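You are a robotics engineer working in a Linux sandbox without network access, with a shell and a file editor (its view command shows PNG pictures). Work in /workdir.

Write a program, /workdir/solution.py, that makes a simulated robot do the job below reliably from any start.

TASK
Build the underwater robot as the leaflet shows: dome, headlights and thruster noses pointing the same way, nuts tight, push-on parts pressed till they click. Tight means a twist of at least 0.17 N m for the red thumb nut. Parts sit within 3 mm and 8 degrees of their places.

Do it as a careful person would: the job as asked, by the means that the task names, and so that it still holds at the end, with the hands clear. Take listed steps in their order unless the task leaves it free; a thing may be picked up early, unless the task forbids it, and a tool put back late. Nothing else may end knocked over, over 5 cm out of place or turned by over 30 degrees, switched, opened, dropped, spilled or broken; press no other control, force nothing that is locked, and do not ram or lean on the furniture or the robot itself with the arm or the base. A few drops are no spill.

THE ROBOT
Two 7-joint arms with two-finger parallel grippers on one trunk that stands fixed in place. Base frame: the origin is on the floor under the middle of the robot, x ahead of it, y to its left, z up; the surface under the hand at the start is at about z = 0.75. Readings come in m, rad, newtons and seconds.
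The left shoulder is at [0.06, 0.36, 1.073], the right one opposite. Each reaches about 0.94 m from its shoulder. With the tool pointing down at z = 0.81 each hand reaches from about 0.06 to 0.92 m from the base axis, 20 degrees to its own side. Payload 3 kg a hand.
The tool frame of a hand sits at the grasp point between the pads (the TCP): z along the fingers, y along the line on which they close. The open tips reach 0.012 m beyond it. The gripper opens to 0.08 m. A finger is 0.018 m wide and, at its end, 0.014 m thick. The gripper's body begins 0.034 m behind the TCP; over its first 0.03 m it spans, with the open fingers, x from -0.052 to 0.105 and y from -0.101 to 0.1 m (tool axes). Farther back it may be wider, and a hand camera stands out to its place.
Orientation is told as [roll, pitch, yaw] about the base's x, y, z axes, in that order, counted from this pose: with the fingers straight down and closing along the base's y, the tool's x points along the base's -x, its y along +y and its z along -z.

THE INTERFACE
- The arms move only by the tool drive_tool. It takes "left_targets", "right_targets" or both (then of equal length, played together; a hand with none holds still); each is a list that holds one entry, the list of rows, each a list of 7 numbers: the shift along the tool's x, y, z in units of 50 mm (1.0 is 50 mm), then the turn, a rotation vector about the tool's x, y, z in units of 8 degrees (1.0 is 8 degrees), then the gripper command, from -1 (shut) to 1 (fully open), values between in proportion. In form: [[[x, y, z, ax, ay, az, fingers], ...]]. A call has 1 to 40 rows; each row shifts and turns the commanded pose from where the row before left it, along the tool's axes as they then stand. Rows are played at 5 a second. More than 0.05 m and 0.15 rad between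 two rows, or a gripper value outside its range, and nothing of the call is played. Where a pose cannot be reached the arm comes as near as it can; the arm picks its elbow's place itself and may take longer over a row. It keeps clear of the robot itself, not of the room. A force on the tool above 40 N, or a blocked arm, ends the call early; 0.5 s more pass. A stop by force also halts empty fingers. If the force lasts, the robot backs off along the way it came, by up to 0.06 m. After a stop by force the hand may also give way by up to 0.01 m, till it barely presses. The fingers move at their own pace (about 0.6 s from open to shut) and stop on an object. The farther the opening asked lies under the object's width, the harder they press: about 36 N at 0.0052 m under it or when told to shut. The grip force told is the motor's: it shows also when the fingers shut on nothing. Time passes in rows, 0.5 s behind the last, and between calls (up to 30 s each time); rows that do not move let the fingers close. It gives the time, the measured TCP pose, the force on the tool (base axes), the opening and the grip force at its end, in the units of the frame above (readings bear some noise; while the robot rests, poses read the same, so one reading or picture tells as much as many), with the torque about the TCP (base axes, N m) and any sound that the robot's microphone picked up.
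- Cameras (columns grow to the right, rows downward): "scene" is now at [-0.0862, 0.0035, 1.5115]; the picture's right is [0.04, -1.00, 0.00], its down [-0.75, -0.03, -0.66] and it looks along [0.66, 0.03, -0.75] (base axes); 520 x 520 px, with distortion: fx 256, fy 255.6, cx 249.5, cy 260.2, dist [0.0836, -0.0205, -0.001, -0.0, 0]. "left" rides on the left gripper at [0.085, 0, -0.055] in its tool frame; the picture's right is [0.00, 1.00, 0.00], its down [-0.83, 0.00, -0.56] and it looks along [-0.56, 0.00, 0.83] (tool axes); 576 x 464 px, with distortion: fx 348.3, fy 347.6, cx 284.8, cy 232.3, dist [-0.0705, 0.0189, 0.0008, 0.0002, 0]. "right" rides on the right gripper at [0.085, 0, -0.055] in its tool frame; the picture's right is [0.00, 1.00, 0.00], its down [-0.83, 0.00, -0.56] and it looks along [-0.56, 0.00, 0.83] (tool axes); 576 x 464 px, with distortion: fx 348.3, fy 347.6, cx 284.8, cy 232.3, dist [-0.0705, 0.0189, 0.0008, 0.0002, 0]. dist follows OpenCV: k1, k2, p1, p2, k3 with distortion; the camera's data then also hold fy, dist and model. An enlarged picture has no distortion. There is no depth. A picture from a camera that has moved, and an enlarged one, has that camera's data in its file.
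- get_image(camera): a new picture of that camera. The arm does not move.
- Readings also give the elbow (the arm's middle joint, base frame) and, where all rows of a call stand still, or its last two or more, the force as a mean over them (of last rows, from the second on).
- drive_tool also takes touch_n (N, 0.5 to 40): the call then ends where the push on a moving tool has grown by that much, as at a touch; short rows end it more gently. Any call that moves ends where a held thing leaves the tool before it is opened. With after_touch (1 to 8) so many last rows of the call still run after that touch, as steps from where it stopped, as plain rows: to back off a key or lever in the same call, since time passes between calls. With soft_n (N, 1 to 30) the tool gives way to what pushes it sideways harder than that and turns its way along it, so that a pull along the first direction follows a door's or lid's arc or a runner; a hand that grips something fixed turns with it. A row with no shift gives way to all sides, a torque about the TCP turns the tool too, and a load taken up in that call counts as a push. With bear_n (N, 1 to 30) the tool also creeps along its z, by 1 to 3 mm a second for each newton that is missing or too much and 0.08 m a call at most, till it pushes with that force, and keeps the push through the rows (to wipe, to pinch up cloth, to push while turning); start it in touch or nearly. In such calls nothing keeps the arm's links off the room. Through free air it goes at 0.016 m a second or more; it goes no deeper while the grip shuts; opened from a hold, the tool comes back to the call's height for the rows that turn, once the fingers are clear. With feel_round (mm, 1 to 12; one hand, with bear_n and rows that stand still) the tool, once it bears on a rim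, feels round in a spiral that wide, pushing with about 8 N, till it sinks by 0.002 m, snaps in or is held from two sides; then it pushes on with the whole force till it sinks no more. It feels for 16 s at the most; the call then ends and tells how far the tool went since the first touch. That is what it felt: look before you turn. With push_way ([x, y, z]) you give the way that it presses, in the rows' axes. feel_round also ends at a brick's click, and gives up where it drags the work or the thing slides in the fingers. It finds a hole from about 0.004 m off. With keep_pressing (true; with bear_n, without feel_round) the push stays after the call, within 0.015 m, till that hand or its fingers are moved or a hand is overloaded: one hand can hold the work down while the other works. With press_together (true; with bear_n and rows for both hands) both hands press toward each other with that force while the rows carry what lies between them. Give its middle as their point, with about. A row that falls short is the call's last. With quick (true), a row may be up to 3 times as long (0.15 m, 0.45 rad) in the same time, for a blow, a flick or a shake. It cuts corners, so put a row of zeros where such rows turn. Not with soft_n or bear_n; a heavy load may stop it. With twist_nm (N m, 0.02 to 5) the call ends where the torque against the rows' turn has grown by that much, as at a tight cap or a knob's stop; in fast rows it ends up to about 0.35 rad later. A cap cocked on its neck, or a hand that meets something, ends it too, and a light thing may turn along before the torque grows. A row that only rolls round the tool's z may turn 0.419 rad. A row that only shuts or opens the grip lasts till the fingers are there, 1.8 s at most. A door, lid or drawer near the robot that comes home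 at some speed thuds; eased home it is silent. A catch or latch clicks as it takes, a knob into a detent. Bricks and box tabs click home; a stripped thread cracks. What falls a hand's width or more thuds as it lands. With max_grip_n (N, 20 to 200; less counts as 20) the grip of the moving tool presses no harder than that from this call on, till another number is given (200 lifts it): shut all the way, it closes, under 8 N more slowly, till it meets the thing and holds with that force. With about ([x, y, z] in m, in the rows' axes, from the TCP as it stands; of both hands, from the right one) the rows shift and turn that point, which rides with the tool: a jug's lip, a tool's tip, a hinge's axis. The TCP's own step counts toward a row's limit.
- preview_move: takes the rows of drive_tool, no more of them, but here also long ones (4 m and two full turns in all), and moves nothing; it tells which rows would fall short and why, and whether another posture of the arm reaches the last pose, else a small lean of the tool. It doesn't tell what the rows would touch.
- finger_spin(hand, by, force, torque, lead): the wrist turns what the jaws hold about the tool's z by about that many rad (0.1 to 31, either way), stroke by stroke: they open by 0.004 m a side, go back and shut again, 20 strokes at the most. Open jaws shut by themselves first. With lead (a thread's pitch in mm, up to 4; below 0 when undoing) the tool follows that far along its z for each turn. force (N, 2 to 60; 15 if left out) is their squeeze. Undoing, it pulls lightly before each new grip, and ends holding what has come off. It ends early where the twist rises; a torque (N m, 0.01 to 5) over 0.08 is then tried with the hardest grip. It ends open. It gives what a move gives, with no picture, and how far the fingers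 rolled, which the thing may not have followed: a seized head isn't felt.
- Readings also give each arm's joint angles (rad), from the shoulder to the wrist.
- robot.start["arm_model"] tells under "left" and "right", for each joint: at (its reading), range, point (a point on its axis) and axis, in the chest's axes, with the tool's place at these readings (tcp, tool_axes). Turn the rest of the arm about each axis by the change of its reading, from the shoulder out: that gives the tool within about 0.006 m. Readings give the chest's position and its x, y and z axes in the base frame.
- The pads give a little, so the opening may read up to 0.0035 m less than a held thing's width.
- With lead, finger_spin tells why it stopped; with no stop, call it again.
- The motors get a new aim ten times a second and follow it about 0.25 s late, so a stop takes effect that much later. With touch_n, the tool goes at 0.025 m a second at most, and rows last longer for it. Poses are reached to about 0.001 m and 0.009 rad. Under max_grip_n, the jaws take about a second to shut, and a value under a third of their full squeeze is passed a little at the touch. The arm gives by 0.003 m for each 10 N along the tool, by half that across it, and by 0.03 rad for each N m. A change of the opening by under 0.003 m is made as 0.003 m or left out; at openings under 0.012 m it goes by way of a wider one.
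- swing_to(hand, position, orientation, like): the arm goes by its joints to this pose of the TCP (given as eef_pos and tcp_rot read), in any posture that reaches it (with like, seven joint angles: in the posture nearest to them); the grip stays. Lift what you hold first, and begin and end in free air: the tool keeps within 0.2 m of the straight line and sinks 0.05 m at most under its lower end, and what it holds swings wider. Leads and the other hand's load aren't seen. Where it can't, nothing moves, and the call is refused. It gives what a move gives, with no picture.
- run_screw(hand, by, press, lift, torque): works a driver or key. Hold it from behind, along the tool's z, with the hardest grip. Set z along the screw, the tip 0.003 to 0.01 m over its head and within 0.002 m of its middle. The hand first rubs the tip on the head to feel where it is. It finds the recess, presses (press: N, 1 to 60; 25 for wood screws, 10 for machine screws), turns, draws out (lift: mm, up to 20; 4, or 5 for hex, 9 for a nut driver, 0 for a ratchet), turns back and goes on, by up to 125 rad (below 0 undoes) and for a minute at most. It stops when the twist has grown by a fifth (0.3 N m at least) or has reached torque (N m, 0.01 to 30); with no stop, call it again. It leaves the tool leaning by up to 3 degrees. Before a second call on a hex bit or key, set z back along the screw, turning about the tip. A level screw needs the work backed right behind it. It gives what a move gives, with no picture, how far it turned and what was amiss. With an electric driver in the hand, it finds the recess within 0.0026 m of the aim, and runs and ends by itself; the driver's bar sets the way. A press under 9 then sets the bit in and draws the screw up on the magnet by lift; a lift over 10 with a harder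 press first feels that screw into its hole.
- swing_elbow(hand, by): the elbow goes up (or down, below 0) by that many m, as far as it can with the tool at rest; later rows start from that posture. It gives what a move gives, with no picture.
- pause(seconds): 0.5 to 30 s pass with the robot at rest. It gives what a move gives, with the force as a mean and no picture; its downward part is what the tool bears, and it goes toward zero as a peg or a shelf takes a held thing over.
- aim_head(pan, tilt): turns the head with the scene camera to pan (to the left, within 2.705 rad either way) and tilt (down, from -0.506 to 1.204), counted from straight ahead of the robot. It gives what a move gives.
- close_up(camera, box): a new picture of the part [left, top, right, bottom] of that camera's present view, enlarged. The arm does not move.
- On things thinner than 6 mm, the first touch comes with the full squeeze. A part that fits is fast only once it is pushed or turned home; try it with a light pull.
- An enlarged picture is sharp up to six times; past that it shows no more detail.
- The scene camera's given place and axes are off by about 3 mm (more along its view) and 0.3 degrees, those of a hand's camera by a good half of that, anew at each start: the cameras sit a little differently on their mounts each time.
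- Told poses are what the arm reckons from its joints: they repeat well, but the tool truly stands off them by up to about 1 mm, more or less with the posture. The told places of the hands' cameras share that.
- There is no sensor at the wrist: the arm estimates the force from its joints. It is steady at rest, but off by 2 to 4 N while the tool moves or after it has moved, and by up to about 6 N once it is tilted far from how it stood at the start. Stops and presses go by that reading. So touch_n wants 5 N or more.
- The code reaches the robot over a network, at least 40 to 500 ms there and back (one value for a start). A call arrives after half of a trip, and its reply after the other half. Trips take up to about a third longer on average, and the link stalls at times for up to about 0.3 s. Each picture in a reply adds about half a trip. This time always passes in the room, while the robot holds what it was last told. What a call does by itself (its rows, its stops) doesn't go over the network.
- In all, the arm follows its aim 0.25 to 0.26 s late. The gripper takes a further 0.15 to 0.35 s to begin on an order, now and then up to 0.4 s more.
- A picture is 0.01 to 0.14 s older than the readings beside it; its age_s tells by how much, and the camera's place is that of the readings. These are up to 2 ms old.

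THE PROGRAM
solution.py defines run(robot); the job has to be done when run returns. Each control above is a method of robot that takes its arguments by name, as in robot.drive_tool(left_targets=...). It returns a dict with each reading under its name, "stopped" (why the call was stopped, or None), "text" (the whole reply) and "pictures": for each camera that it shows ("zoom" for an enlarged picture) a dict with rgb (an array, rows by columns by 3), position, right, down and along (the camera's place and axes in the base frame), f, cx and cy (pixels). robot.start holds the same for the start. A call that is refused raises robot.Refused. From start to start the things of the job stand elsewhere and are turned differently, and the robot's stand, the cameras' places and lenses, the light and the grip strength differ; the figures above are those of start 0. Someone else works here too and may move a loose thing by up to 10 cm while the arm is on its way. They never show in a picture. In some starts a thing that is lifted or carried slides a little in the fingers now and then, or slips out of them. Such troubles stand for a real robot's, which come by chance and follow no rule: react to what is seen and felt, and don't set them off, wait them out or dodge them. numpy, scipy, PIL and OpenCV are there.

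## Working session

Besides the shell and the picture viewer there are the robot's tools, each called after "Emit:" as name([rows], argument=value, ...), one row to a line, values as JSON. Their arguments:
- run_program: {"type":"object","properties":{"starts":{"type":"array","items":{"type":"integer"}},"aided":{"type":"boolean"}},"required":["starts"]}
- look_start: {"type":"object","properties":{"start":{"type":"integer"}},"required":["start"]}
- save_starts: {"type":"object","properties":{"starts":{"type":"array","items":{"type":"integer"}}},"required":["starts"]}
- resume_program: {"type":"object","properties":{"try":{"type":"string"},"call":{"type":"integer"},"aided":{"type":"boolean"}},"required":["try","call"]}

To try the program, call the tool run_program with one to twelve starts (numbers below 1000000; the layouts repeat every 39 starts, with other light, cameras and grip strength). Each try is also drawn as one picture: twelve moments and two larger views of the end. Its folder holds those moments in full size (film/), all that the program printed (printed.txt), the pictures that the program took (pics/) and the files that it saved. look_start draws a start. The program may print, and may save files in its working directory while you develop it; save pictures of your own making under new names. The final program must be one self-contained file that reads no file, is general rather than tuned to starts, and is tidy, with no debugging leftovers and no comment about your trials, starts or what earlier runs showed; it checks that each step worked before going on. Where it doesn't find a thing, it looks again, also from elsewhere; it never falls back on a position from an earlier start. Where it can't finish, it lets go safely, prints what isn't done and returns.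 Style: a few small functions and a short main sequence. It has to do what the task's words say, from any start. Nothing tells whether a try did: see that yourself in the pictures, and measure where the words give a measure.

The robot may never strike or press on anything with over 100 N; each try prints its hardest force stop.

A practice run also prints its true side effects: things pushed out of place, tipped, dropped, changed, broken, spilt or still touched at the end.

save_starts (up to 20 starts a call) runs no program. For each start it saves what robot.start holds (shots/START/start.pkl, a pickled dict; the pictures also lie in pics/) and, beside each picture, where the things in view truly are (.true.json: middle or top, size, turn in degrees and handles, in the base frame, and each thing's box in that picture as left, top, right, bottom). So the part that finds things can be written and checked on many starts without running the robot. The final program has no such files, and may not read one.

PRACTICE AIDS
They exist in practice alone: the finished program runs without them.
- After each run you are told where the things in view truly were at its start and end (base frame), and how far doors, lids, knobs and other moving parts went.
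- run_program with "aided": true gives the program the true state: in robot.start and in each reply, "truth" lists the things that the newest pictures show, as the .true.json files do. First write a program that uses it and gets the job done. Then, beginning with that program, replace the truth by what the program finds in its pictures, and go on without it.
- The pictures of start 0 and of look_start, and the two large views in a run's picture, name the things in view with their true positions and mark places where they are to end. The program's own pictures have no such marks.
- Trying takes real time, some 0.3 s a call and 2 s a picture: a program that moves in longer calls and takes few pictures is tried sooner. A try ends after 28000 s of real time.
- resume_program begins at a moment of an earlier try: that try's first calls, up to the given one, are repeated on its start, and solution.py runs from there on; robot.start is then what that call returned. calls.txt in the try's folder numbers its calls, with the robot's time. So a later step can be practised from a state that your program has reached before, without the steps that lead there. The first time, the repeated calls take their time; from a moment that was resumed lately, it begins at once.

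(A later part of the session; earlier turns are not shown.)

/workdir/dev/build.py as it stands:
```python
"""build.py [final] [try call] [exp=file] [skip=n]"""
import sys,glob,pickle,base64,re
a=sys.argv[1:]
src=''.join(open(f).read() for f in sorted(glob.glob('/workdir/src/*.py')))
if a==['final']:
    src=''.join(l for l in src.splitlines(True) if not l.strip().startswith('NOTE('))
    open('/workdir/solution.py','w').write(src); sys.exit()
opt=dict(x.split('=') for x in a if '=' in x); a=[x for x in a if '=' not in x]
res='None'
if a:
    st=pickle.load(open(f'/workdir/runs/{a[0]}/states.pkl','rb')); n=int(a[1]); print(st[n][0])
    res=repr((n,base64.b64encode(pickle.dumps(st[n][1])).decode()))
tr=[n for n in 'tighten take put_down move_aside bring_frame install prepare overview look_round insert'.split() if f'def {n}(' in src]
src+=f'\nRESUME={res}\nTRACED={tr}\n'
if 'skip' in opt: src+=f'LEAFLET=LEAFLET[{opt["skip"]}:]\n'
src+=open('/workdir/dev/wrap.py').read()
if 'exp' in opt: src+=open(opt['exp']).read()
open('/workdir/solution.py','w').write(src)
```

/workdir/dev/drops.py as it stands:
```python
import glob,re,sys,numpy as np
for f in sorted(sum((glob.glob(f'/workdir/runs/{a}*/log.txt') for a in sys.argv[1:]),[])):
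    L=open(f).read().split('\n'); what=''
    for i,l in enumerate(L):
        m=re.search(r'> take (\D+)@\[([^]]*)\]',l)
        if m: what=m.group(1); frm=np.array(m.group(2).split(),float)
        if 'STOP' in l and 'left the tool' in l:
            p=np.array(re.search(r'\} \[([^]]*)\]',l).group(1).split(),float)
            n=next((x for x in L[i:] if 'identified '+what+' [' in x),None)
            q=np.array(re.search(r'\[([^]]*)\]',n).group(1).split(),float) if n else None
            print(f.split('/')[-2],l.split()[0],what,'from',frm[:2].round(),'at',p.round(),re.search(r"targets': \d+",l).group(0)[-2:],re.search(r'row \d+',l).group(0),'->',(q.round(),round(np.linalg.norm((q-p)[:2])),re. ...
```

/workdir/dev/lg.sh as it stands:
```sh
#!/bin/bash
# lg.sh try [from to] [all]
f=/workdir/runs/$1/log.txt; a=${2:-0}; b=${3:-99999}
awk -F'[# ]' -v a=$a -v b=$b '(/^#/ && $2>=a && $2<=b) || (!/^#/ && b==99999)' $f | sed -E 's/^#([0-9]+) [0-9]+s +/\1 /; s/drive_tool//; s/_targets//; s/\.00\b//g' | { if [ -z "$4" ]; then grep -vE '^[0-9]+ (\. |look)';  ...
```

View /tmp/a.png

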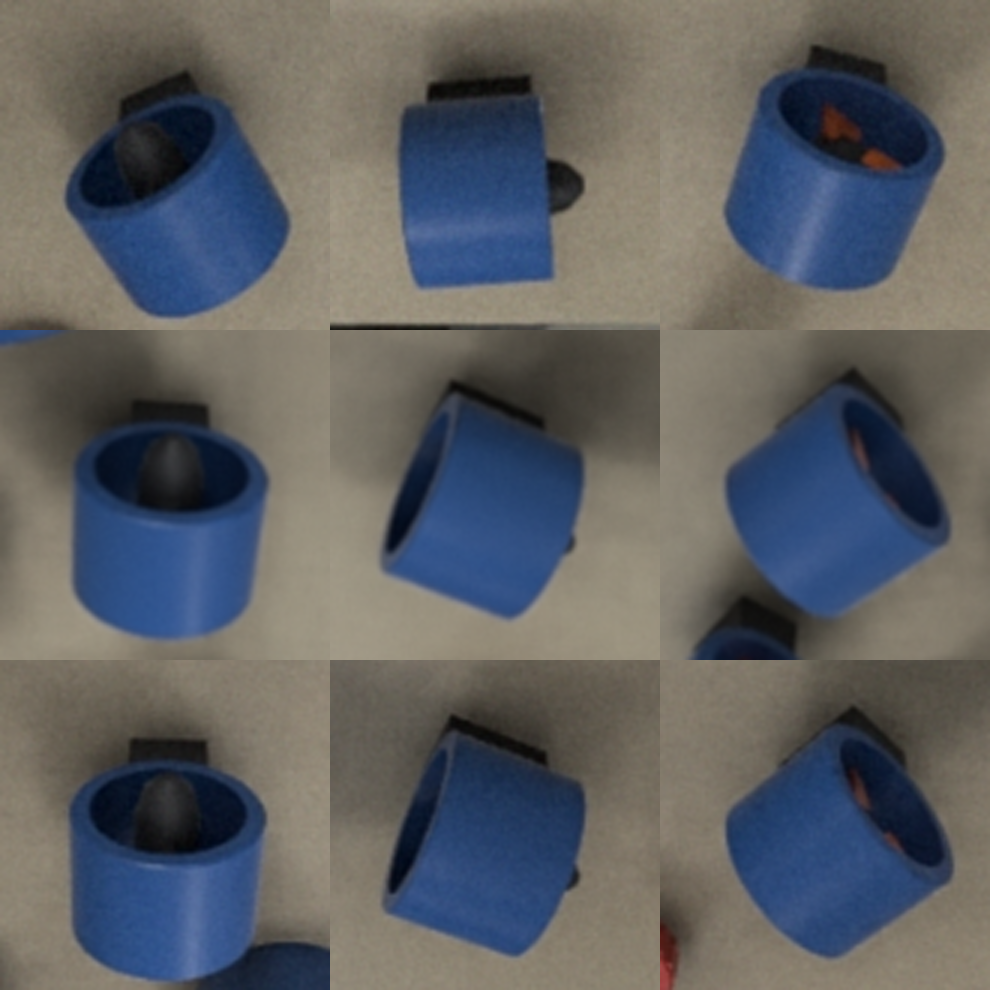

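```bash
cd /workdir; rm -rf /tmp/src_v5; cp -r src /tmp/src_v5; python3 dev/build.py; timeout 200 python3 dev/dry.py 13 2>&1 | tail -3 | cut -c1-150
```

```text
13 OK 52s aside thumb nut l 0 0.0; aside propeller guard l 0 0.0; aside propeller guard r 0 0.0; aside thumb nut r 0 0.2; FRAME [0.62, 0.06]; aside he
```

Emit:
run_program(starts=[52,55,56,57,58,39,81,83,84,85])

```text
start 52: the program ran to its end; ended at 1425 s after 626 calls; force stops 0; side effects: none; picture: runs/028_start52/film.png
truly, at the start (base frame, m): vehicle frame middle [0.783, 0.073, 0.794], turned -77.0 degrees; pressure hull middle [0.888, -0.164, 0.779], turned -90.0 degrees; vehicle deck middle [0.882, 0.325, 0.767], turned -88.0 degrees; ballast weight middle [0.787, -0.102, 0.764], turned -119.0 degrees; ballast weight middle [0.806, -0.165, 0.764], turned -85.0 degrees; battery pack middle [0.784, -0.309, 0.768], turned -98.0 degrees; thruster middle [0.72, -0.105, 0.774], turned -102.0 degrees; headlight middle [0.699, -0.161, 0.769], turned -109.0 degrees; red thumb nut middle [0.645, -0.07, 0.757], turned -79.0 degrees; propeller middle [0.691, -0.223, 0.759], turned -90.0 degrees; propeller guard middle [0.611, 0.179, 0.764], turned -101.0 degrees; float middle [0.682, 0.243, 0.766], turned -79.0 degrees; float middle [0.578, 0.298, 0.766], turned -85.0 degrees; thruster middle [0.758, -0.165, 0.774], turned -86.0 degrees; headlight middle [0.841, -0.33, 0.769], turned -76.0 degrees; red thumb nut middle [0.574, -0.084, 0.757], turned -80.0 degrees
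truly, at the end (base frame, m): vehicle frame middle [0.62, 0.058, 0.794], turned -89.0 degrees; vehicle deck middle [0.62, 0.058, 0.843], turned -89.0 degrees; ballast weight middle [0.576, 0.035, 0.778], turned 6.0 degrees; thruster middle [0.574, 0.13, 0.789], turned -90.0 degrees; headlight middle [0.666, -0.018, 0.783], turned -88.0 degrees; red thumb nut middle [0.669, 0.087, 0.838], turned -107.0 degrees; propeller middle [0.665, 0.034, 0.844], turned -88.0 degrees; propeller guard middle [0.665, 0.036, 0.845], turned -89.0 degrees; float middle [0.665, -0.022, 0.847], turned -89.0 degrees; float middle [0.577, -0.023, 0.847], turned -179.0 degrees; headlight middle [0.576, -0.02, 0.783], turned -89.0 degrees; red thumb nut middle [0.569, 0.085, 0.838], turned -96.0 degrees; propeller middle [0.575, 0.033, 0.844], turned -90.0 degrees; propeller guard middle [0.575, 0.035, 0.845], turned -90.0 degrees; float middle [0.663, 0.138, 0.847], turned 1.0 degrees; float middle [0.575, 0.137, 0.847], turned -89.0 degrees

start 55: the program ran to its end; ended at 1596 s after 605 calls; force stops 0; side effects: none; picture: runs/028_start55/film.png
truly, at the start (base frame, m): vehicle frame middle [0.794, 0.08, 0.794], turned -90.0 degrees; pressure hull middle [0.877, -0.142, 0.779], turned -68.0 degrees; vehicle deck middle [0.833, 0.385, 0.767], turned -93.0 degrees; ballast weight middle [0.685, -0.016, 0.764], turned -106.0 degrees; ballast weight middle [0.768, -0.085, 0.764], turned -94.0 degrees; battery pack middle [0.849, -0.259, 0.768], turned -70.0 degrees; thruster middle [0.779, -0.145, 0.774], turned -68.0 degrees; headlight middle [0.589, -0.197, 0.769], turned -57.0 degrees; red thumb nut middle [0.586, -0.041, 0.757], turned -121.0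 degrees; propeller middle [0.706, -0.271, 0.759], turned -105.0 degrees; propeller guard middle [0.608, 0.152, 0.764], turned -111.0 degrees; float middle [0.708, 0.242, 0.766], turned -101.0 degrees; float middle [0.691, 0.326, 0.766], turned -122.0 degrees; thruster middle [0.714, -0.108, 0.774], turned -100.0 degrees; headlight middle [0.746, -0.354, 0.769], turned -73.0 degrees; red thumb nut middle [0.622, -0.109, 0.757], turned -66.0 degrees
truly, at the end (base frame, m): vehicle frame middle [0.622, 0.063, 0.794], turned -91.0 degrees; vehicle deck middle [0.621, 0.063, 0.843], turned -91.0 degrees; ballast weight middle [0.577, 0.041, 0.778], turned 176.0 degrees; headlight middle [0.665, -0.016, 0.783], turned -91.0 degrees; red thumb nut middle [0.672, 0.09, 0.838], turned -156.0 degrees; propeller middle [0.666, 0.038, 0.844], turned -95.0 degrees; propeller guard middle [0.666, 0.04, 0.845], turned -91.0 degrees; float middle [0.664, -0.018, 0.847], turned -91.0 degrees; float middle [0.579, 0.144, 0.847], turned -1.0 degrees; thruster middle [0.578, 0.136, 0.789], turned -92.0 degrees; headlight middle [0.575, -0.014, 0.783], turned -91.0 degrees; red thumb nut middle [0.572, 0.092, 0.838], turned -79.0 degrees; propeller middle [0.576, 0.04, 0.844], turned -92.0 degrees; propeller guard middle [0.576, 0.042, 0.845], turned 149.0 degrees; float middle [0.576, -0.016, 0.847], turned -91.0 degrees; float middle [0.667, 0.142, 0.847], turned -1.0 degrees

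start 56: the program ran to its end; ended at 2159 s after 857 calls; force stops 0; side effects: none; picture: runs/028_start56/film.png
truly, at the start (base frame, m): vehicle frame middle [0.779, 0.079, 0.794], turned -77.0 degrees; pressure hull middle [0.871, -0.162, 0.779], turned -95.0 degrees; vehicle deck middle [0.817, 0.333, 0.767], turned -89.0 degrees; ballast weight middle [0.808, -0.096, 0.764], turned -95.0 degrees; ballast weight middle [0.788, -0.146, 0.764], turned -77.0 degrees; battery pack middle [0.86, -0.311, 0.768], turned -109.0 degrees; thruster middle [0.627, 0.0, 0.774], turned -71.0 degrees; headlight middle [0.715, -0.226, 0.769], turned -71.0 degrees; red thumb nut middle [0.643, -0.092, 0.757], turned -106.0 degrees; propeller middle [0.612, -0.215, 0.759], turned -109.0 degrees; propeller guard middle [0.646, 0.181, 0.764], turned -92.0 degrees; float middle [0.702, 0.253, 0.766], turned -96.0 degrees; float middle [0.627, 0.298, 0.766], turned -69.0 degrees; thruster middle [0.708, -0.154, 0.774], turned -91.0 degrees; headlight middle [0.663, -0.35, 0.769], turned -121.0 degrees; red thumb nut middle [0.576, -0.133, 0.757], turned -81.0 degrees
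truly, at the end (base frame, m): vehicle frame middle [0.62, 0.057, 0.794], turned -90.0 degrees; vehicle deck middle [0.62, 0.057, 0.843], turned -90.0 degrees; ballast weight middle [0.576, 0.034, 0.778], turned -34.0 degrees; thruster middle [0.574, 0.129, 0.789], turned -90.0 degrees; headlight middle [0.576, -0.02, 0.783], turned -90.0 degrees; red thumb nut middle [0.57, 0.085, 0.838], turned -135.0 degrees; propeller guard middle [0.665, 0.035, 0.845], turned -90.0 degrees; float middle [0.575, 0.136, 0.847], turned -1.0 degrees; float middle [0.665, -0.023, 0.847], turned -90.0 degrees; headlight middle [0.666, -0.02, 0.783], turned -89.0 degrees; red thumb nut middle [0.67, 0.086, 0.838], turned -126.0 degrees; propeller middle [0.575, 0.032, 0.844], turned -90.0 degrees; propeller guard middle [0.575, 0.034, 0.845], turned -89.0 degrees; float middle [0.663, 0.137, 0.847], turned 0.0 degrees; float middle [0.577, -0.024, 0.847], turned -90.0 degrees; beacon middle [0.619, 0.137, 0.855], turned -157.0 degrees

start 57: the program ran to its end; ended at 1636 s after 680 calls; force stops 0; side effects: none; picture: runs/028_start57/film.png
truly, at the start (base frame, m): vehicle frame middle [0.782, 0.074, 0.794], turned -92.0 degrees; pressure hull middle [0.904, -0.195, 0.779], turned -89.0 degrees; vehicle deck middle [0.84, 0.358, 0.767], turned -90.0 degrees; ballast weight middle [0.675, 0.004, 0.764], turned -92.0 degrees; ballast weight middle [0.798, -0.105, 0.764], turned -123.0 degrees; battery pack middle [0.862, -0.302, 0.768], turned -91.0 degrees; thruster middle [0.713, -0.125, 0.774], turned -80.0 degrees; headlight middle [0.797, -0.29, 0.769], turned -71.0 degrees; red thumb nut middle [0.637, -0.07, 0.757], turned -69.0 degrees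; propeller middle [0.744, -0.188, 0.759], turned -93.0 degrees; propeller guard middle [0.665, 0.149, 0.764], turned -95.0 degrees; float middle [0.652, 0.235, 0.766], turned -80.0 degrees; float middle [0.659, 0.323, 0.766], turned -105.0 degrees; thruster middle [0.799, -0.165, 0.774], turned -71.0 degrees; headlight middle [0.587, -0.256, 0.769], turned -59.0 degrees; red thumb nut middle [0.585, -0.068, 0.757], turned -61.0 degrees
truly, at the end (base frame, m): vehicle frame middle [0.644, 0.038, 0.794], turned -91.0 degrees; pressure hull middle [0.644, 0.011, 0.792], turned -91.0 degrees; vehicle deck middle [0.644, 0.037, 0.843], turned -91.0 degrees; ballast weight middle [0.599, 0.017, 0.778], turned -79.0 degrees; thruster middle [0.6, 0.111, 0.789], turned -91.0 degrees; headlight middle [0.597, -0.039, 0.783], turned -92.0 degrees; red thumb nut middle [0.694, 0.064, 0.838], turned -101.0 degrees; propeller middle [0.599, 0.013, 0.844], turned -91.0 degrees; propeller guard middle [0.599, 0.016, 0.845], turned 149.0 degrees; float middle [0.687, -0.044, 0.847], turned -91.0 degrees; float middle [0.599, -0.042, 0.847], turned 179.0 degrees; headlight middle [0.687, -0.041, 0.783], turned -92.0 degrees; red thumb nut middle [0.594, 0.067, 0.838], turned 29.0 degrees; propeller guard middle [0.689, 0.014, 0.845], turned -151.0 degrees; float middle [0.69, 0.116, 0.847], turned -2.0 degrees; float middle [0.602, 0.118, 0.847], turned -1.0 degrees

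start 58: the program ran to its end; ended at 1561 s after 612 calls; force stops 0; side effects: none; picture: runs/028_start58/film.png
truly, at the start (base frame, m): vehicle frame middle [0.815, 0.078, 0.794], turned -86.0 degrees; pressure hull middle [0.852, -0.144, 0.779], turned -97.0 degrees; vehicle deck middle [0.846, 0.377, 0.767], turned -61.0 degrees; ballast weight middle [0.777, -0.084, 0.764], turned -86.0 degrees; ballast weight middle [0.778, -0.155, 0.764], turned -83.0 degrees; battery pack middle [0.782, -0.28, 0.768], turned -73.0 degrees; thruster middle [0.683, -0.034, 0.774], turned -82.0 degrees; headlight middle [0.712, -0.236, 0.769], turned -105.0 degrees; red thumb nut middle [0.615, -0.077, 0.757], turned -95.0 degrees; propeller middle [0.667, -0.168, 0.759], turned -95.0 degrees; propeller guard middle [0.647, 0.16, 0.764], turned -60.0 degrees; float middle [0.607, 0.241, 0.766], turned -86.0 degrees; float middle [0.691, 0.261, 0.766], turned -104.0 degrees; thruster middle [0.719, -0.168, 0.774], turned -82.0 degrees; headlight middle [0.844, -0.249, 0.769], turned -119.0 degrees; red thumb nut middle [0.616, -0.156, 0.757], turned -97.0 degrees
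truly, at the end (base frame, m): vehicle frame middle [0.633, 0.041, 0.794], turned -89.0 degrees; pressure hull middle [0.634, 0.014, 0.792], turned -89.0 degrees; vehicle deck middle [0.632, 0.04, 0.843], turned -90.0 degrees; ballast weight middle [0.589, 0.018, 0.778], turned -160.0 degrees; headlight middle [0.679, -0.036, 0.783], turned -89.0 degrees; red thumb nut middle [0.683, 0.069, 0.838], turned -104.0 degrees; propeller middle [0.678, 0.015, 0.844], turned -90.0 degrees; propeller guard middle [0.588, 0.018, 0.845], turned -149.0 degrees; float middle [0.589, -0.04, 0.847], turned -90.0 degrees; float middle [0.677, -0.04, 0.847], turned -90.0 degrees; thruster middle [0.587, 0.113, 0.789], turned -90.0 degrees; headlight middle [0.589, -0.037, 0.783], turned -90.0 degrees; red thumb nut middle [0.583, 0.068, 0.838], turned -125.0 degrees; propeller middle [0.59, 0.019, 0.844], turned 30.0 degrees; propeller guard middle [0.678, 0.018, 0.845], turned -90.0 degrees; float middle [0.588, 0.12, 0.847], turned 0.0 degrees

start 39: the program ran to its end; ended at 1619 s after 682 calls; force stops 0; side effects: none; picture: runs/028_start39/film.png
truly, at the start (base frame, m): vehicle frame middle [0.757, 0.061, 0.794], turned -90.0 degrees; pressure hull middle [0.854, -0.134, 0.779], turned -95.0 degrees; vehicle deck middle [0.926, 0.357, 0.767], turned -65.0 degrees; ballast weight middle [0.867, -0.03, 0.764], turned -120.0 degrees; ballast weight middle [0.651, -0.037, 0.764], turned -98.0 degrees; battery pack middle [0.912, -0.322, 0.768], turned -117.0 degrees; thruster middle [0.774, -0.109, 0.774], turned -98.0 degrees; headlight middle [0.777, -0.168, 0.769], turned -67.0 degrees; red thumb nut middle [0.577, -0.016, 0.757], turned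 -107.0 degrees; propeller middle [0.746, -0.229, 0.759], turned -83.0 degrees; propeller guard middle [0.606, 0.163, 0.764], turned -85.0 degrees; float middle [0.622, 0.254, 0.766], turned -58.0 degrees; float middle [0.724, 0.233, 0.766], turned -126.0 degrees; thruster middle [0.713, -0.121, 0.774], turned -62.0 degrees; headlight middle [0.6, -0.199, 0.769], turned -123.0 degrees; red thumb nut middle [0.584, -0.078, 0.757], turned -73.0 degrees
truly, at the end (base frame, m): vehicle frame middle [0.63, 0.039, 0.794], turned -90.0 degrees; pressure hull middle [0.63, 0.012, 0.792], turned -90.0 degrees; vehicle deck middle [0.63, 0.039, 0.843], turned -90.0 degrees; ballast weight middle [0.584, 0.017, 0.778], turned -90.0 degrees; headlight middle [0.585, -0.038, 0.783], turned -90.0 degrees; red thumb nut middle [0.58, 0.067, 0.838], turned -76.0 degrees; propeller middle [0.585, 0.014, 0.844], turned -92.0 degrees; propeller guard middle [0.585, 0.017, 0.845], turned -90.0 degrees; float middle [0.586, 0.119, 0.847], turned 0.0 degrees; float middle [0.674, 0.119, 0.847], turned 0.0 degrees; thruster middle [0.585, 0.112, 0.789], turned -89.0 degrees; headlight middle [0.675, -0.038, 0.783], turned -90.0 degrees; red thumb nut middle [0.68, 0.067, 0.838], turned -84.0 degrees; propeller guard middle [0.675, 0.017, 0.845], turned -150.0 degrees; float middle [0.586, -0.041, 0.847], turned 180.0 degrees; float middle [0.674, -0.041, 0.847], turned -90.0 degrees

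start 81: the program ran to its end; ended at 2467 s after 908 calls; force stops 1, the hardest at 40 N; side effects: none; picture: runs/028_start81/film.png
truly, at the start (base frame, m): vehicle frame middle [0.797, 0.073, 0.794], turned -96.0 degrees; pressure hull middle [0.87, -0.195, 0.779], turned -69.0 degrees; vehicle deck middle [0.913, 0.336, 0.767], turned -90.0 degrees; ballast weight middle [0.764, -0.098, 0.764], turned -86.0 degrees; ballast weight middle [0.772, -0.165, 0.764], turned -105.0 degrees; battery pack middle [0.822, -0.341, 0.768], turned -84.0 degrees; thruster middle [0.71, -0.1, 0.774], turned -116.0 degrees; headlight middle [0.744, -0.26, 0.769], turned -104.0 degrees; red thumb nut middle [0.625, -0.091, 0.757], turned -79.0 degrees; propeller middle [0.67, -0.222, 0.759], turned -82.0 degrees; propeller guard middle [0.669, 0.174, 0.764], turned -112.0 degrees; float middle [0.788, 0.264, 0.766], turned -52.0 degrees; float middle [0.778, 0.372, 0.766], turned -61.0 degrees; thruster middle [0.713, -0.165, 0.774], turned -104.0 degrees; headlight middle [0.746, -0.311, 0.769], turned -123.0 degrees; red thumb nut middle [0.609, -0.138, 0.757], turned -80.0 degrees
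truly, at the end (base frame, m): vehicle frame middle [0.651, 0.02, 0.794], turned -90.0 degrees; pressure hull middle [0.652, -0.006, 0.792], turned -90.0 degrees; vehicle deck middle [0.651, 0.02, 0.843], turned -90.0 degrees; ballast weight middle [0.607, -0.002, 0.778], turned 164.0 degrees; battery pack middle [0.651, 0.101, 0.782], turned -90.0 degrees; thruster middle [0.696, 0.093, 0.789], turned -90.0 degrees; headlight middle [0.606, -0.057, 0.783], turned -90.0 degrees; red thumb nut middle [0.701, 0.048, 0.838], turned -104.0 degrees; propeller guard middle [0.606, -0.002, 0.845], turned 151.0 degrees; float middle [0.606, 0.09, 0.855], turned -4.0 degrees; float middle [0.695, 0.1, 0.847], turned -91.0 degrees; thruster middle [0.606, 0.093, 0.789], turned -91.0 degrees; headlight middle [0.696, -0.057, 0.783], turned -90.0 degrees; red thumb nut middle [0.601, 0.048, 0.838], turned -69.0 degrees; propeller guard middle [0.696, -0.002, 0.845], turned -90.0 degrees; float middle [0.608, -0.06, 0.847], turned -180.0 degrees
Giving up: the left arm was stopped on its way: stopped in row 17 (left hand): the force on the tool passed its limit at 40 N (the readings are from after the stop); the commanded pose is now the measured one. Not fitted: float

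start 83: the program ran to its end; ended at 1533 s after 675 calls; force stops 0; side effects: none; picture: runs/028_start83/film.png
truly, at the start (base frame, m): vehicle frame middle [0.824, 0.088, 0.794], turned -95.0 degrees; pressure hull middle [0.874, -0.141, 0.779], turned -94.0 degrees; vehicle deck middle [0.909, 0.357, 0.767], turned -68.0 degrees; ballast weight middle [0.795, -0.088, 0.764], turned -65.0 degrees; ballast weight middle [0.771, -0.155, 0.764], turned -128.0 degrees; battery pack middle [0.854, -0.305, 0.768], turned -76.0 degrees; thruster middle [0.593, -0.071, 0.774], turned -124.0 degrees; headlight middle [0.803, -0.278, 0.769], turned -102.0 degrees; red thumb nut middle [0.702, 0.026, 0.757], turned -122.0 degrees; propeller middle [0.593, -0.184, 0.759], turned -103.0 degrees; propeller guard middle [0.629, 0.147, 0.764], turned -97.0 degrees; float middle [0.656, 0.235, 0.766], turned -90.0 degrees; float middle [0.682, 0.321, 0.766], turned -115.0 degrees; thruster middle [0.716, -0.084, 0.774], turned -68.0 degrees; headlight middle [0.798, -0.329, 0.769], turned -108.0 degrees; red thumb nut middle [0.749, -0.212, 0.757], turned -129.0 degrees
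truly, at the end (base frame, m): vehicle frame middle [0.658, 0.003, 0.794], turned -90.0 degrees; pressure hull middle [0.658, -0.023, 0.792], turned -90.0 degrees; vehicle deck middle [0.658, 0.003, 0.843], turned -89.0 degrees; ballast weight middle [0.613, -0.019, 0.778], turned 9.0 degrees; thruster middle [0.613, 0.076, 0.789], turned -90.0 degrees; headlight middle [0.613, -0.074, 0.783], turned -91.0 degrees; red thumb nut middle [0.608, 0.031, 0.838], turned -166.0 degrees; propeller guard middle [0.614, -0.02, 0.845], turned -30.0 degrees; float middle [0.703, -0.076, 0.847], turned -89.0 degrees; float middle [0.701, 0.084, 0.847], turned -89.0 degrees; headlight middle [0.702, -0.075, 0.783], turned -89.0 degrees; red thumb nut middle [0.708, 0.031, 0.838], turned -165.0 degrees; propeller middle [0.613, -0.022, 0.844], turned -92.0 degrees; propeller guard middle [0.704, -0.018, 0.845], turned -89.0 degrees; float middle [0.613, 0.082, 0.847], turned 1.0 degrees; float middle [0.615, -0.078, 0.847], turned -179.0 degrees

start 84: the program ran to its end; ended at 1889 s after 752 calls; force stops 0; side effects: none; picture: runs/028_start84/film.png
truly, at the start (base frame, m): vehicle frame middle [0.818, 0.095, 0.794], turned -93.0 degrees; pressure hull middle [0.85, -0.176, 0.779], turned -85.0 degrees; vehicle deck middle [0.841, 0.385, 0.767], turned -84.0 degrees; ballast weight middle [0.716, -0.011, 0.764], turned -77.0 degrees; ballast weight middle [0.778, -0.071, 0.764], turned -62.0 degrees; battery pack middle [0.82, -0.331, 0.768], turned -117.0 degrees; thruster middle [0.72, -0.063, 0.774], turned -110.0 degrees; headlight middle [0.733, -0.24, 0.769], turned -116.0 degrees; red thumb nut middle [0.666, -0.098, 0.757], turned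 -94.0 degrees; propeller middle [0.672, -0.186, 0.759], turned -110.0 degrees; propeller guard middle [0.625, 0.161, 0.764], turned -86.0 degrees; float middle [0.639, 0.23, 0.766], turned -87.0 degrees; float middle [0.627, 0.329, 0.766], turned -59.0 degrees; thruster middle [0.736, -0.156, 0.774], turned -68.0 degrees; headlight middle [0.716, -0.33, 0.769], turned -85.0 degrees; red thumb nut middle [0.619, -0.156, 0.757], turned -109.0 degrees
truly, at the end (base frame, m): vehicle frame middle [0.621, 0.056, 0.794], turned -90.0 degrees; vehicle deck middle [0.621, 0.056, 0.843], turned -90.0 degrees; ballast weight middle [0.577, 0.033, 0.778], turned -17.0 degrees; thruster middle [0.576, 0.128, 0.789], turned -90.0 degrees; headlight middle [0.667, -0.021, 0.783], turned -90.0 degrees; red thumb nut middle [0.571, 0.084, 0.838], turned -47.0 degrees; propeller guard middle [0.666, 0.034, 0.845], turned -90.0 degrees; float middle [0.577, 0.136, 0.847], turned 0.0 degrees; float middle [0.665, 0.136, 0.847], turned -90.0 degrees; headlight middle [0.577, -0.022, 0.783], turned -90.0 degrees; red thumb nut middle [0.671, 0.084, 0.838], turned -135.0 degrees; propeller middle [0.577, 0.031, 0.844], turned -88.0 degrees; propeller guard middle [0.576, 0.034, 0.845], turned -90.0 degrees; float middle [0.666, -0.024, 0.847], turned -90.0 degrees; float middle [0.578, -0.024, 0.847], turned -90.0 degrees; beacon middle [0.621, 0.136, 0.855], turned 16.0 degrees

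start 85: the program ran to its end; ended at 1689 s after 677 calls; force stops 0; side effects: none; picture: runs/028_start85/film.png
truly, at the start (base frame, m): vehicle frame middle [0.824, 0.085, 0.794], turned -96.0 degrees; pressure hull middle [0.85, -0.154, 0.779], turned -82.0 degrees; vehicle deck middle [0.829, 0.368, 0.767], turned -93.0 degrees; ballast weight middle [0.712, -0.04, 0.764], turned -86.0 degrees; ballast weight middle [0.771, -0.103, 0.764], turned -70.0 degrees; battery pack middle [0.803, -0.285, 0.768], turned -115.0 degrees; thruster middle [0.656, -0.027, 0.774], turned -102.0 degrees; headlight middle [0.582, -0.132, 0.769], turned -99.0 degrees; red thumb nut middle [0.592, -0.015, 0.757], turned -118.0 degrees; propeller middle [0.594, -0.204, 0.759], turned -73.0 degrees; propeller guard middle [0.694, 0.171, 0.764], turned -86.0 degrees; float middle [0.653, 0.247, 0.766], turned -83.0 degrees; float middle [0.665, 0.328, 0.766], turned -114.0 degrees; thruster middle [0.765, -0.156, 0.774], turned -70.0 degrees; headlight middle [0.699, -0.345, 0.769], turned -86.0 degrees; red thumb nut middle [0.768, -0.217, 0.757], turned -120.0 degrees
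truly, at the end (base frame, m): vehicle frame middle [0.641, 0.038, 0.794], turned -90.0 degrees; pressure hull middle [0.642, 0.012, 0.792], turned -90.0 degrees; vehicle deck middle [0.642, 0.037, 0.843], turned -89.0 degrees; ballast weight middle [0.597, 0.015, 0.778], turned -85.0 degrees; thruster middle [0.596, 0.11, 0.789], turned -90.0 degrees; headlight middle [0.597, -0.04, 0.783], turned -89.0 degrees; red thumb nut middle [0.591, 0.065, 0.838], turned -145.0 degrees; propeller middle [0.597, 0.012, 0.844], turned -92.0 degrees; propeller guard middle [0.597, 0.015, 0.845], turned 151.0 degrees; float middle [0.598, -0.043, 0.847], turned -90.0 degrees; float middle [0.686, -0.042, 0.847], turned -89.0 degrees; headlight middle [0.687, -0.039, 0.783], turned -89.0 degrees; red thumb nut middle [0.691, 0.066, 0.838], turned -150.0 degrees; propeller guard middle [0.687, 0.016, 0.845], turned -29.0 degrees; float middle [0.685, 0.118, 0.847], turned 1.0 degrees; float middle [0.597, 0.117, 0.847], turned -89.0 degrees
```

```bash
cd /workdir; python3 dev/drops.py 028 | sed 's/array//; s/\. /,/g'; for r in runs/028_*; do grep -E 'TROUBLE' $r/log.txt | grep -v 'held thing' | cut -c1-110 | sed "s/^/${r#runs/028_} /"; done; W=150 dev/lg.sh 028_start81 640 900 | grep -v 'mount\|fit deck\|overview' | head -120
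```

```text
028_start56 #426 pressure hull from [762, 57.] at [759, 68,889.] 18 row 6 -> (([772.,  79., 747.]), 17, 'lean 0')
028_start56 #574 thumb nut from [ 639,-120.] at [ 636,-111, 869.] 21 row 7 -> (([ 639., -120.,  750.]), 10, 'lean 2')
start39 #86 246s TROUBLE a propeller guard is not where it was
start56 #220 501s TROUBLE a thruster is not where it was
start56 #315 738s TROUBLE the pressure hull does not go into its seat
start56 #355 836s TROUBLE the pressure hull does not go into its seat
start56 #395 930s TROUBLE the pressure hull does not go into its seat
start57 #397 929s TROUBLE a thumb nut is not where it was
start81 #613 1665s TROUBLE the frame is not where it was
start81 #648 1757s TROUBLE the frame is not where it was
start81 #683 1851s TROUBLE the frame is not where it was
start81 #718 1941s TROUBLE the frame is not where it was
start81 #747 2019s TROUBLE a float is not where it was
start81 #782 2141s TROUBLE the frame is not where it was
start81 #817 2232s TROUBLE the frame is not where it was
start81 #869 2369s TROUBLE the float does not click in
start81 #902 2455s TROUBLE the left arm was stopped on its way: stopped in row 17 (left hand): the force on the tool p
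start83 #283 590s TROUBLE the fingers met something beside the pressure hull
start83 #566 1331s TROUBLE the propeller guard stands otherwise than it seemed
start84 #53 189s TROUBLE a float is not where it was
start84 #302 767s TROUBLE the pressure hull does not go into its seat
start84 #381 944s TROUBLE the frame is not where it was
start85 #166 442s TROUBLE the ballast weight does not go into its seat
642 seen float [640.97 240.45 750] moved [-0.91 0.82 -0] -1.14 score 0.92 0.90
645 > insert float@[640.97 240.45 750]178.14 deck@[652.27 18.97 825.93]-89.94
648 TROUBLE the frame is not where it was
649 > put_down float@[608.36 98.97 866.70]-89.62 left cost 0.4 tilt 0 w 45 to [640 240 750] lean 0
652 fit float moved [-1.40 -0.20 -0.12] [-0 -0 -0.24] share 0.60
652 fit float moved [-1.53 2.59 -1.82] [0.69 0 0.47] share 0.84
658 seen float [638.75 240.48 750] moved [-1.25 0.48 -0] 0.55 score 0.90 0.85
674 > install float[-80 -44]
674 > take float@[641.26 239.76 750]-89.77 left cost 3.6 tilt 0 w 46 to [608.19 98.92 829.93] lean 0
677 seen float [640.94 240.84 750] moved [-0.32 1.08 -0] -0.72 score 0.92 0.88
680 > insert float@[640.94 240.84 750]-90.49 deck@[652.27 18.97 825.93]-89.94
683 TROUBLE the frame is not where it was
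684 > put_down float@[608.76 98.77 866]-0.19 left cost 0.5 tilt 0 w 45 to [640 240 750] lean 0
687 fit float moved [-0.26 1.21 -0.11] [0 0 -0.31] share 0.58
687 fit float moved [2.47 1.34 -1.99] [0 -0.53 0.11] share 0.86
693 seen float [638.81 240.30 750] moved [-1.19 0.30 -0] -0.54 score 0.92 0.91
709 seen float [641.85 239.92 750] moved [3.04 -0.37 -0] -0.11 score 0.96 0.99
709 > install float[-80 -44]
709 > take float@[641.85 239.92 750]-0.85 left cost 3.5 tilt 0 w 46 to [608.19 98.92 829.93] lean 0
712 seen float [638.93 240.31 750] moved [-2.92 0.39 -0] -0.38 score 0.90 0.86
715 > insert float@[638.93 240.31 750]-1.23 deck@[652.27 18.97 825.93]-89.94
718 TROUBLE the frame is not where it was
719 > put_down float@[608.76 99.30 865.20]-0.14 left cost 0.4 tilt 0 w 45 to [640 240 750] lean 0
722 fit float moved [-0.18 1.28 -0.11] [-0 0 -0.45] share 0.58
722 fit float moved [2.41 1.53 -1.58] [0 -0.72 0.19] share 0.99
728 seen float [638.32 240.33 750] moved [-1.68 0.33 -0] 0.13 score 0.89 0.78
744 seen float [641.29 239.44 750] moved [2.97 -0.89 -0] -0.32 score 0.96 1
744 > install float[-80 -44]
744 > take float@[641.29 239.44 750]-0.32 left cost 4.0 tilt 0 w 46 to [608.19 98.92 829.93] lean 0
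747 seen float [643.26 236.01 750] moved [1.97 -3.44 0] -1.81 score -0.26 0.12
747 TROUBLE a float is not where it was
763 spot [655 185 758] 1.51
763 > look_round
773 spot [655 185 758] 1.62
773 identified float [655.17 186.94 747.39] lean 0.74 match 0.90 edges 1
773 > install float[-80 -44]
773 > take float@[655.17 186.94 750]-3.06 left cost 5.5 tilt 0 w 46 to [608.19 98.92 829.93] lean 0
776 seen float [655.91 188.53 750] moved [0.73 1.59 -0] -0.17 score 0.92 0.95
779 > insert float@[655.91 188.53 750]-3.24 deck@[652.27 18.97 825.93]-89.94
782 TROUBLE the frame is not where it was
783 > put_down float@[608.28 99.15 866.30]89.99 left cost 0.4 tilt 0 w 45 to [640 240 750] lean 0
786 fit float moved [2.07 -0.02 -0.13] [-0 -0 -0.49] share 0.68
786 fit float moved [1.47 -3.05 -1.81] [-0.84 -0 0.08] share 0.85
792 seen float [638.03 239.76 750] moved [-1.97 -0.24 -0] -1.67 score 0.89 0.83
808 > install float[-80 -44]
808 > take float@[640.53 239.38 750]89.58 left cost 3.7 tilt 0 w 46 to [608.19 98.92 829.93] lean 0
811 seen float [639.96 240.29 750] moved [-0.57 0.91 -0] -0.36 score 0.89 0.81
814 > insert float@[639.96 240.29 750]89.22 deck@[652.27 18.97 825.93]-89.94
817 TROUBLE the frame is not where it was
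818 > put_down float@[608.41 98.72 865.40]-179.80 left cost 0.4 tilt 0 w 45 to [640 240 750] lean 0
821 fit float moved [0.28 -1.96 -0.17] [0 0 -0.59] share 0.73
821 fit float moved [-2.42 -1.93 -1.85] [-0 0.74 0.20] share 0.85
827 seen float [638.26 239.80 750] moved [-1.74 -0.20 -0] -1.41 score 0.91 0.83
843 > install float[-80 -44]
843 > take float@[640.96 239.18 750]179.95 left cost 6.9 tilt 0 w 46 to [608.19 98.92 829.93] lean 0
847 seen float [638.95 238.43 750] moved [-2.01 -0.75 -0] -0.69 score 0.89 0.91
850 > insert float@[638.95 238.43 750]179.25 deck@[652.27 18.97 825.93]-89.94
853 fit float moved [2.09 0.19 -0.07] [0 -0 -0.28] share 0.97
853 fit float moved [2.11 -0.04 -0.81] [-0.65 -0 -0.18] share 0.99
856 fit float moved [0.57 0.03 -0.14] [0 0 0.80] share 0.97
856 fit float moved [0.50 -0.42 -0.66] [-0.63 -0.01 0.33] share 1
859 fit float moved [-0.15 0.14 -0.13] [0 0 0.55] share 0.97
859 fit float moved [-0.26 -0.17 -0.63] [-0.52 0 -0.04] share 0.98
863 insert float off [-0.22 0.65 12.64]
865 pressed 20 [-0.80 0.39 12.54] False
867 pressed 25 [-6.11 0.25 15.05] False
869 pressed 30 [-4.32 1.19 12.24] False
869 TROUBLE the float does not click in
870 > put_down float@[612.23 100.10 846.06]86.19 left cost 0.6 tilt 0 w 45 to [640 240 750] lean 0
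873 fit float moved [-0.09 0.34 -0.14] [0 -0 -0.14] share 0.95
873 fit float moved [-0.11 0.67 -0.09] [0.20 -0 -0.29] share 0.89
879 seen float [639.37 239.28 750] moved [-0.63 -0.72 -0] -1.16 score 0.92 0.88
895 > install float[-80 -44]
895 > take float@[642.05 238.56 750]85.37 left cost 7.2 tilt 0 w 46 to [618.24 99.01 830.02] lean 0
898 seen float [638.81 239.10 750] moved [-3.23 0.54 -0] -0.03 score 0.88 0.82
```

```bash
cd /workdir; ls; wc -l src/*.py; W=150 dev/lg.sh 028_start81 600 700
```

```text
dev
pics
runs
shots
solution.py
src
start0
  340 src/1_shapes.py
  362 src/2_vision.py
  118 src/3_arm.py
  178 src/4_plan.py
  175 src/5_bench.py
  353 src/6_steps.py
 1526 total
600 pressed 30 [-10.02 2.60 1.66] True
603 > install float[-80 -44]
603 > take float@[789.27 265.49 750]39.01 left cost 3.3 tilt 0 w 46 to [608.19 98.92 829.93] lean 0
606 seen float [788.99 265.66 750] moved [-0.28 0.16 -0] -1.62 score 0.85 0.68
609 > insert float@[788.99 265.66 750]37.39 deck@[652.27 18.97 825.93]-89.94
613 fit deck moved [1.19 1.63 0.07] [-0 -0 0.06] share 0.41
613 fit deck moved [-0.56 -1.35 -0.15] [0 0 -3.91] share 0.31
613 TROUBLE the frame is not where it was
614 > put_down float@[608.22 100 865.60]179.94 left cost 0.5 tilt 0 w 45 to [640 240 750] lean 0
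617 fit float moved [0.20 -1.48 -0.24] [-0 -0 -0.57] share 0.80
617 fit float moved [-1.73 -1.47 -1.51] [0 0.64 0.47] share 0.99
623 seen float [639.25 240.05 750] moved [-0.75 0.05 -0] -1.78 score 0.90 0.81
623 > overview
631 mount [-1.20 0.54 1.71 -0.27 0.09 2.18] 1
639 mount [-1.13 -0.69 1.19 0.41 -0.22 1.21] 0.98
639 > install float[-80 -44]
639 > take float@[641.89 239.63 750]179.28 left cost 3.8 tilt 0 w 46 to [608.19 98.92 829.93] lean 0
642 seen float [640.97 240.45 750] moved [-0.91 0.82 -0] -1.14 score 0.92 0.90
645 > insert float@[640.97 240.45 750]178.14 deck@[652.27 18.97 825.93]-89.94
648 fit deck moved [1.43 0.54 -0.01] [0 0 -0.41] share 0.40
648 fit deck moved [0.29 -2.03 -0.16] [0 0 -5.07] share 0.32
648 TROUBLE the frame is not where it was
649 > put_down float@[608.36 98.97 866.70]-89.62 left cost 0.4 tilt 0 w 45 to [640 240 750] lean 0
652 fit float moved [-1.40 -0.20 -0.12] [-0 -0 -0.24] share 0.60
652 fit float moved [-1.53 2.59 -1.82] [0.69 0 0.47] share 0.84
658 seen float [638.75 240.48 750] moved [-1.25 0.48 -0] 0.55 score 0.90 0.85
658 > overview
666 mount [-1 0.60 1.35 -0.41 0.75 2.95] 1
674 mount [-1.02 -0.70 0.85 0.39 -0.39 -0.19] 0.98
674 > install float[-80 -44]
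674 > take float@[641.26 239.76 750]-89.77 left cost 3.6 tilt 0 w 46 to [608.19 98.92 829.93] lean 0
677 seen float [640.94 240.84 750] moved [-0.32 1.08 -0] -0.72 score 0.92 0.88
680 > insert float@[640.94 240.84 750]-90.49 deck@[652.27 18.97 825.93]-89.94
683 fit deck moved [1.63 0.12 -0.03] [0 0 -0.90] share 0.37
683 fit deck moved [0.30 -1.84 -0.06] [0 0 -4.82] share 0.34
683 TROUBLE the frame is not where it was
684 > put_down float@[608.76 98.77 866]-0.19 left cost 0.5 tilt 0 w 45 to [640 240 750] lean 0
687 fit float moved [-0.26 1.21 -0.11] [0 0 -0.31] share 0.58
687 fit float moved [2.47 1.34 -1.99] [0 -0.53 0.11] share 0.86
693 seen float [638.81 240.30 750] moved [-1.19 0.30 -0] -0.54 score 0.92 0.91
693 > overview
```

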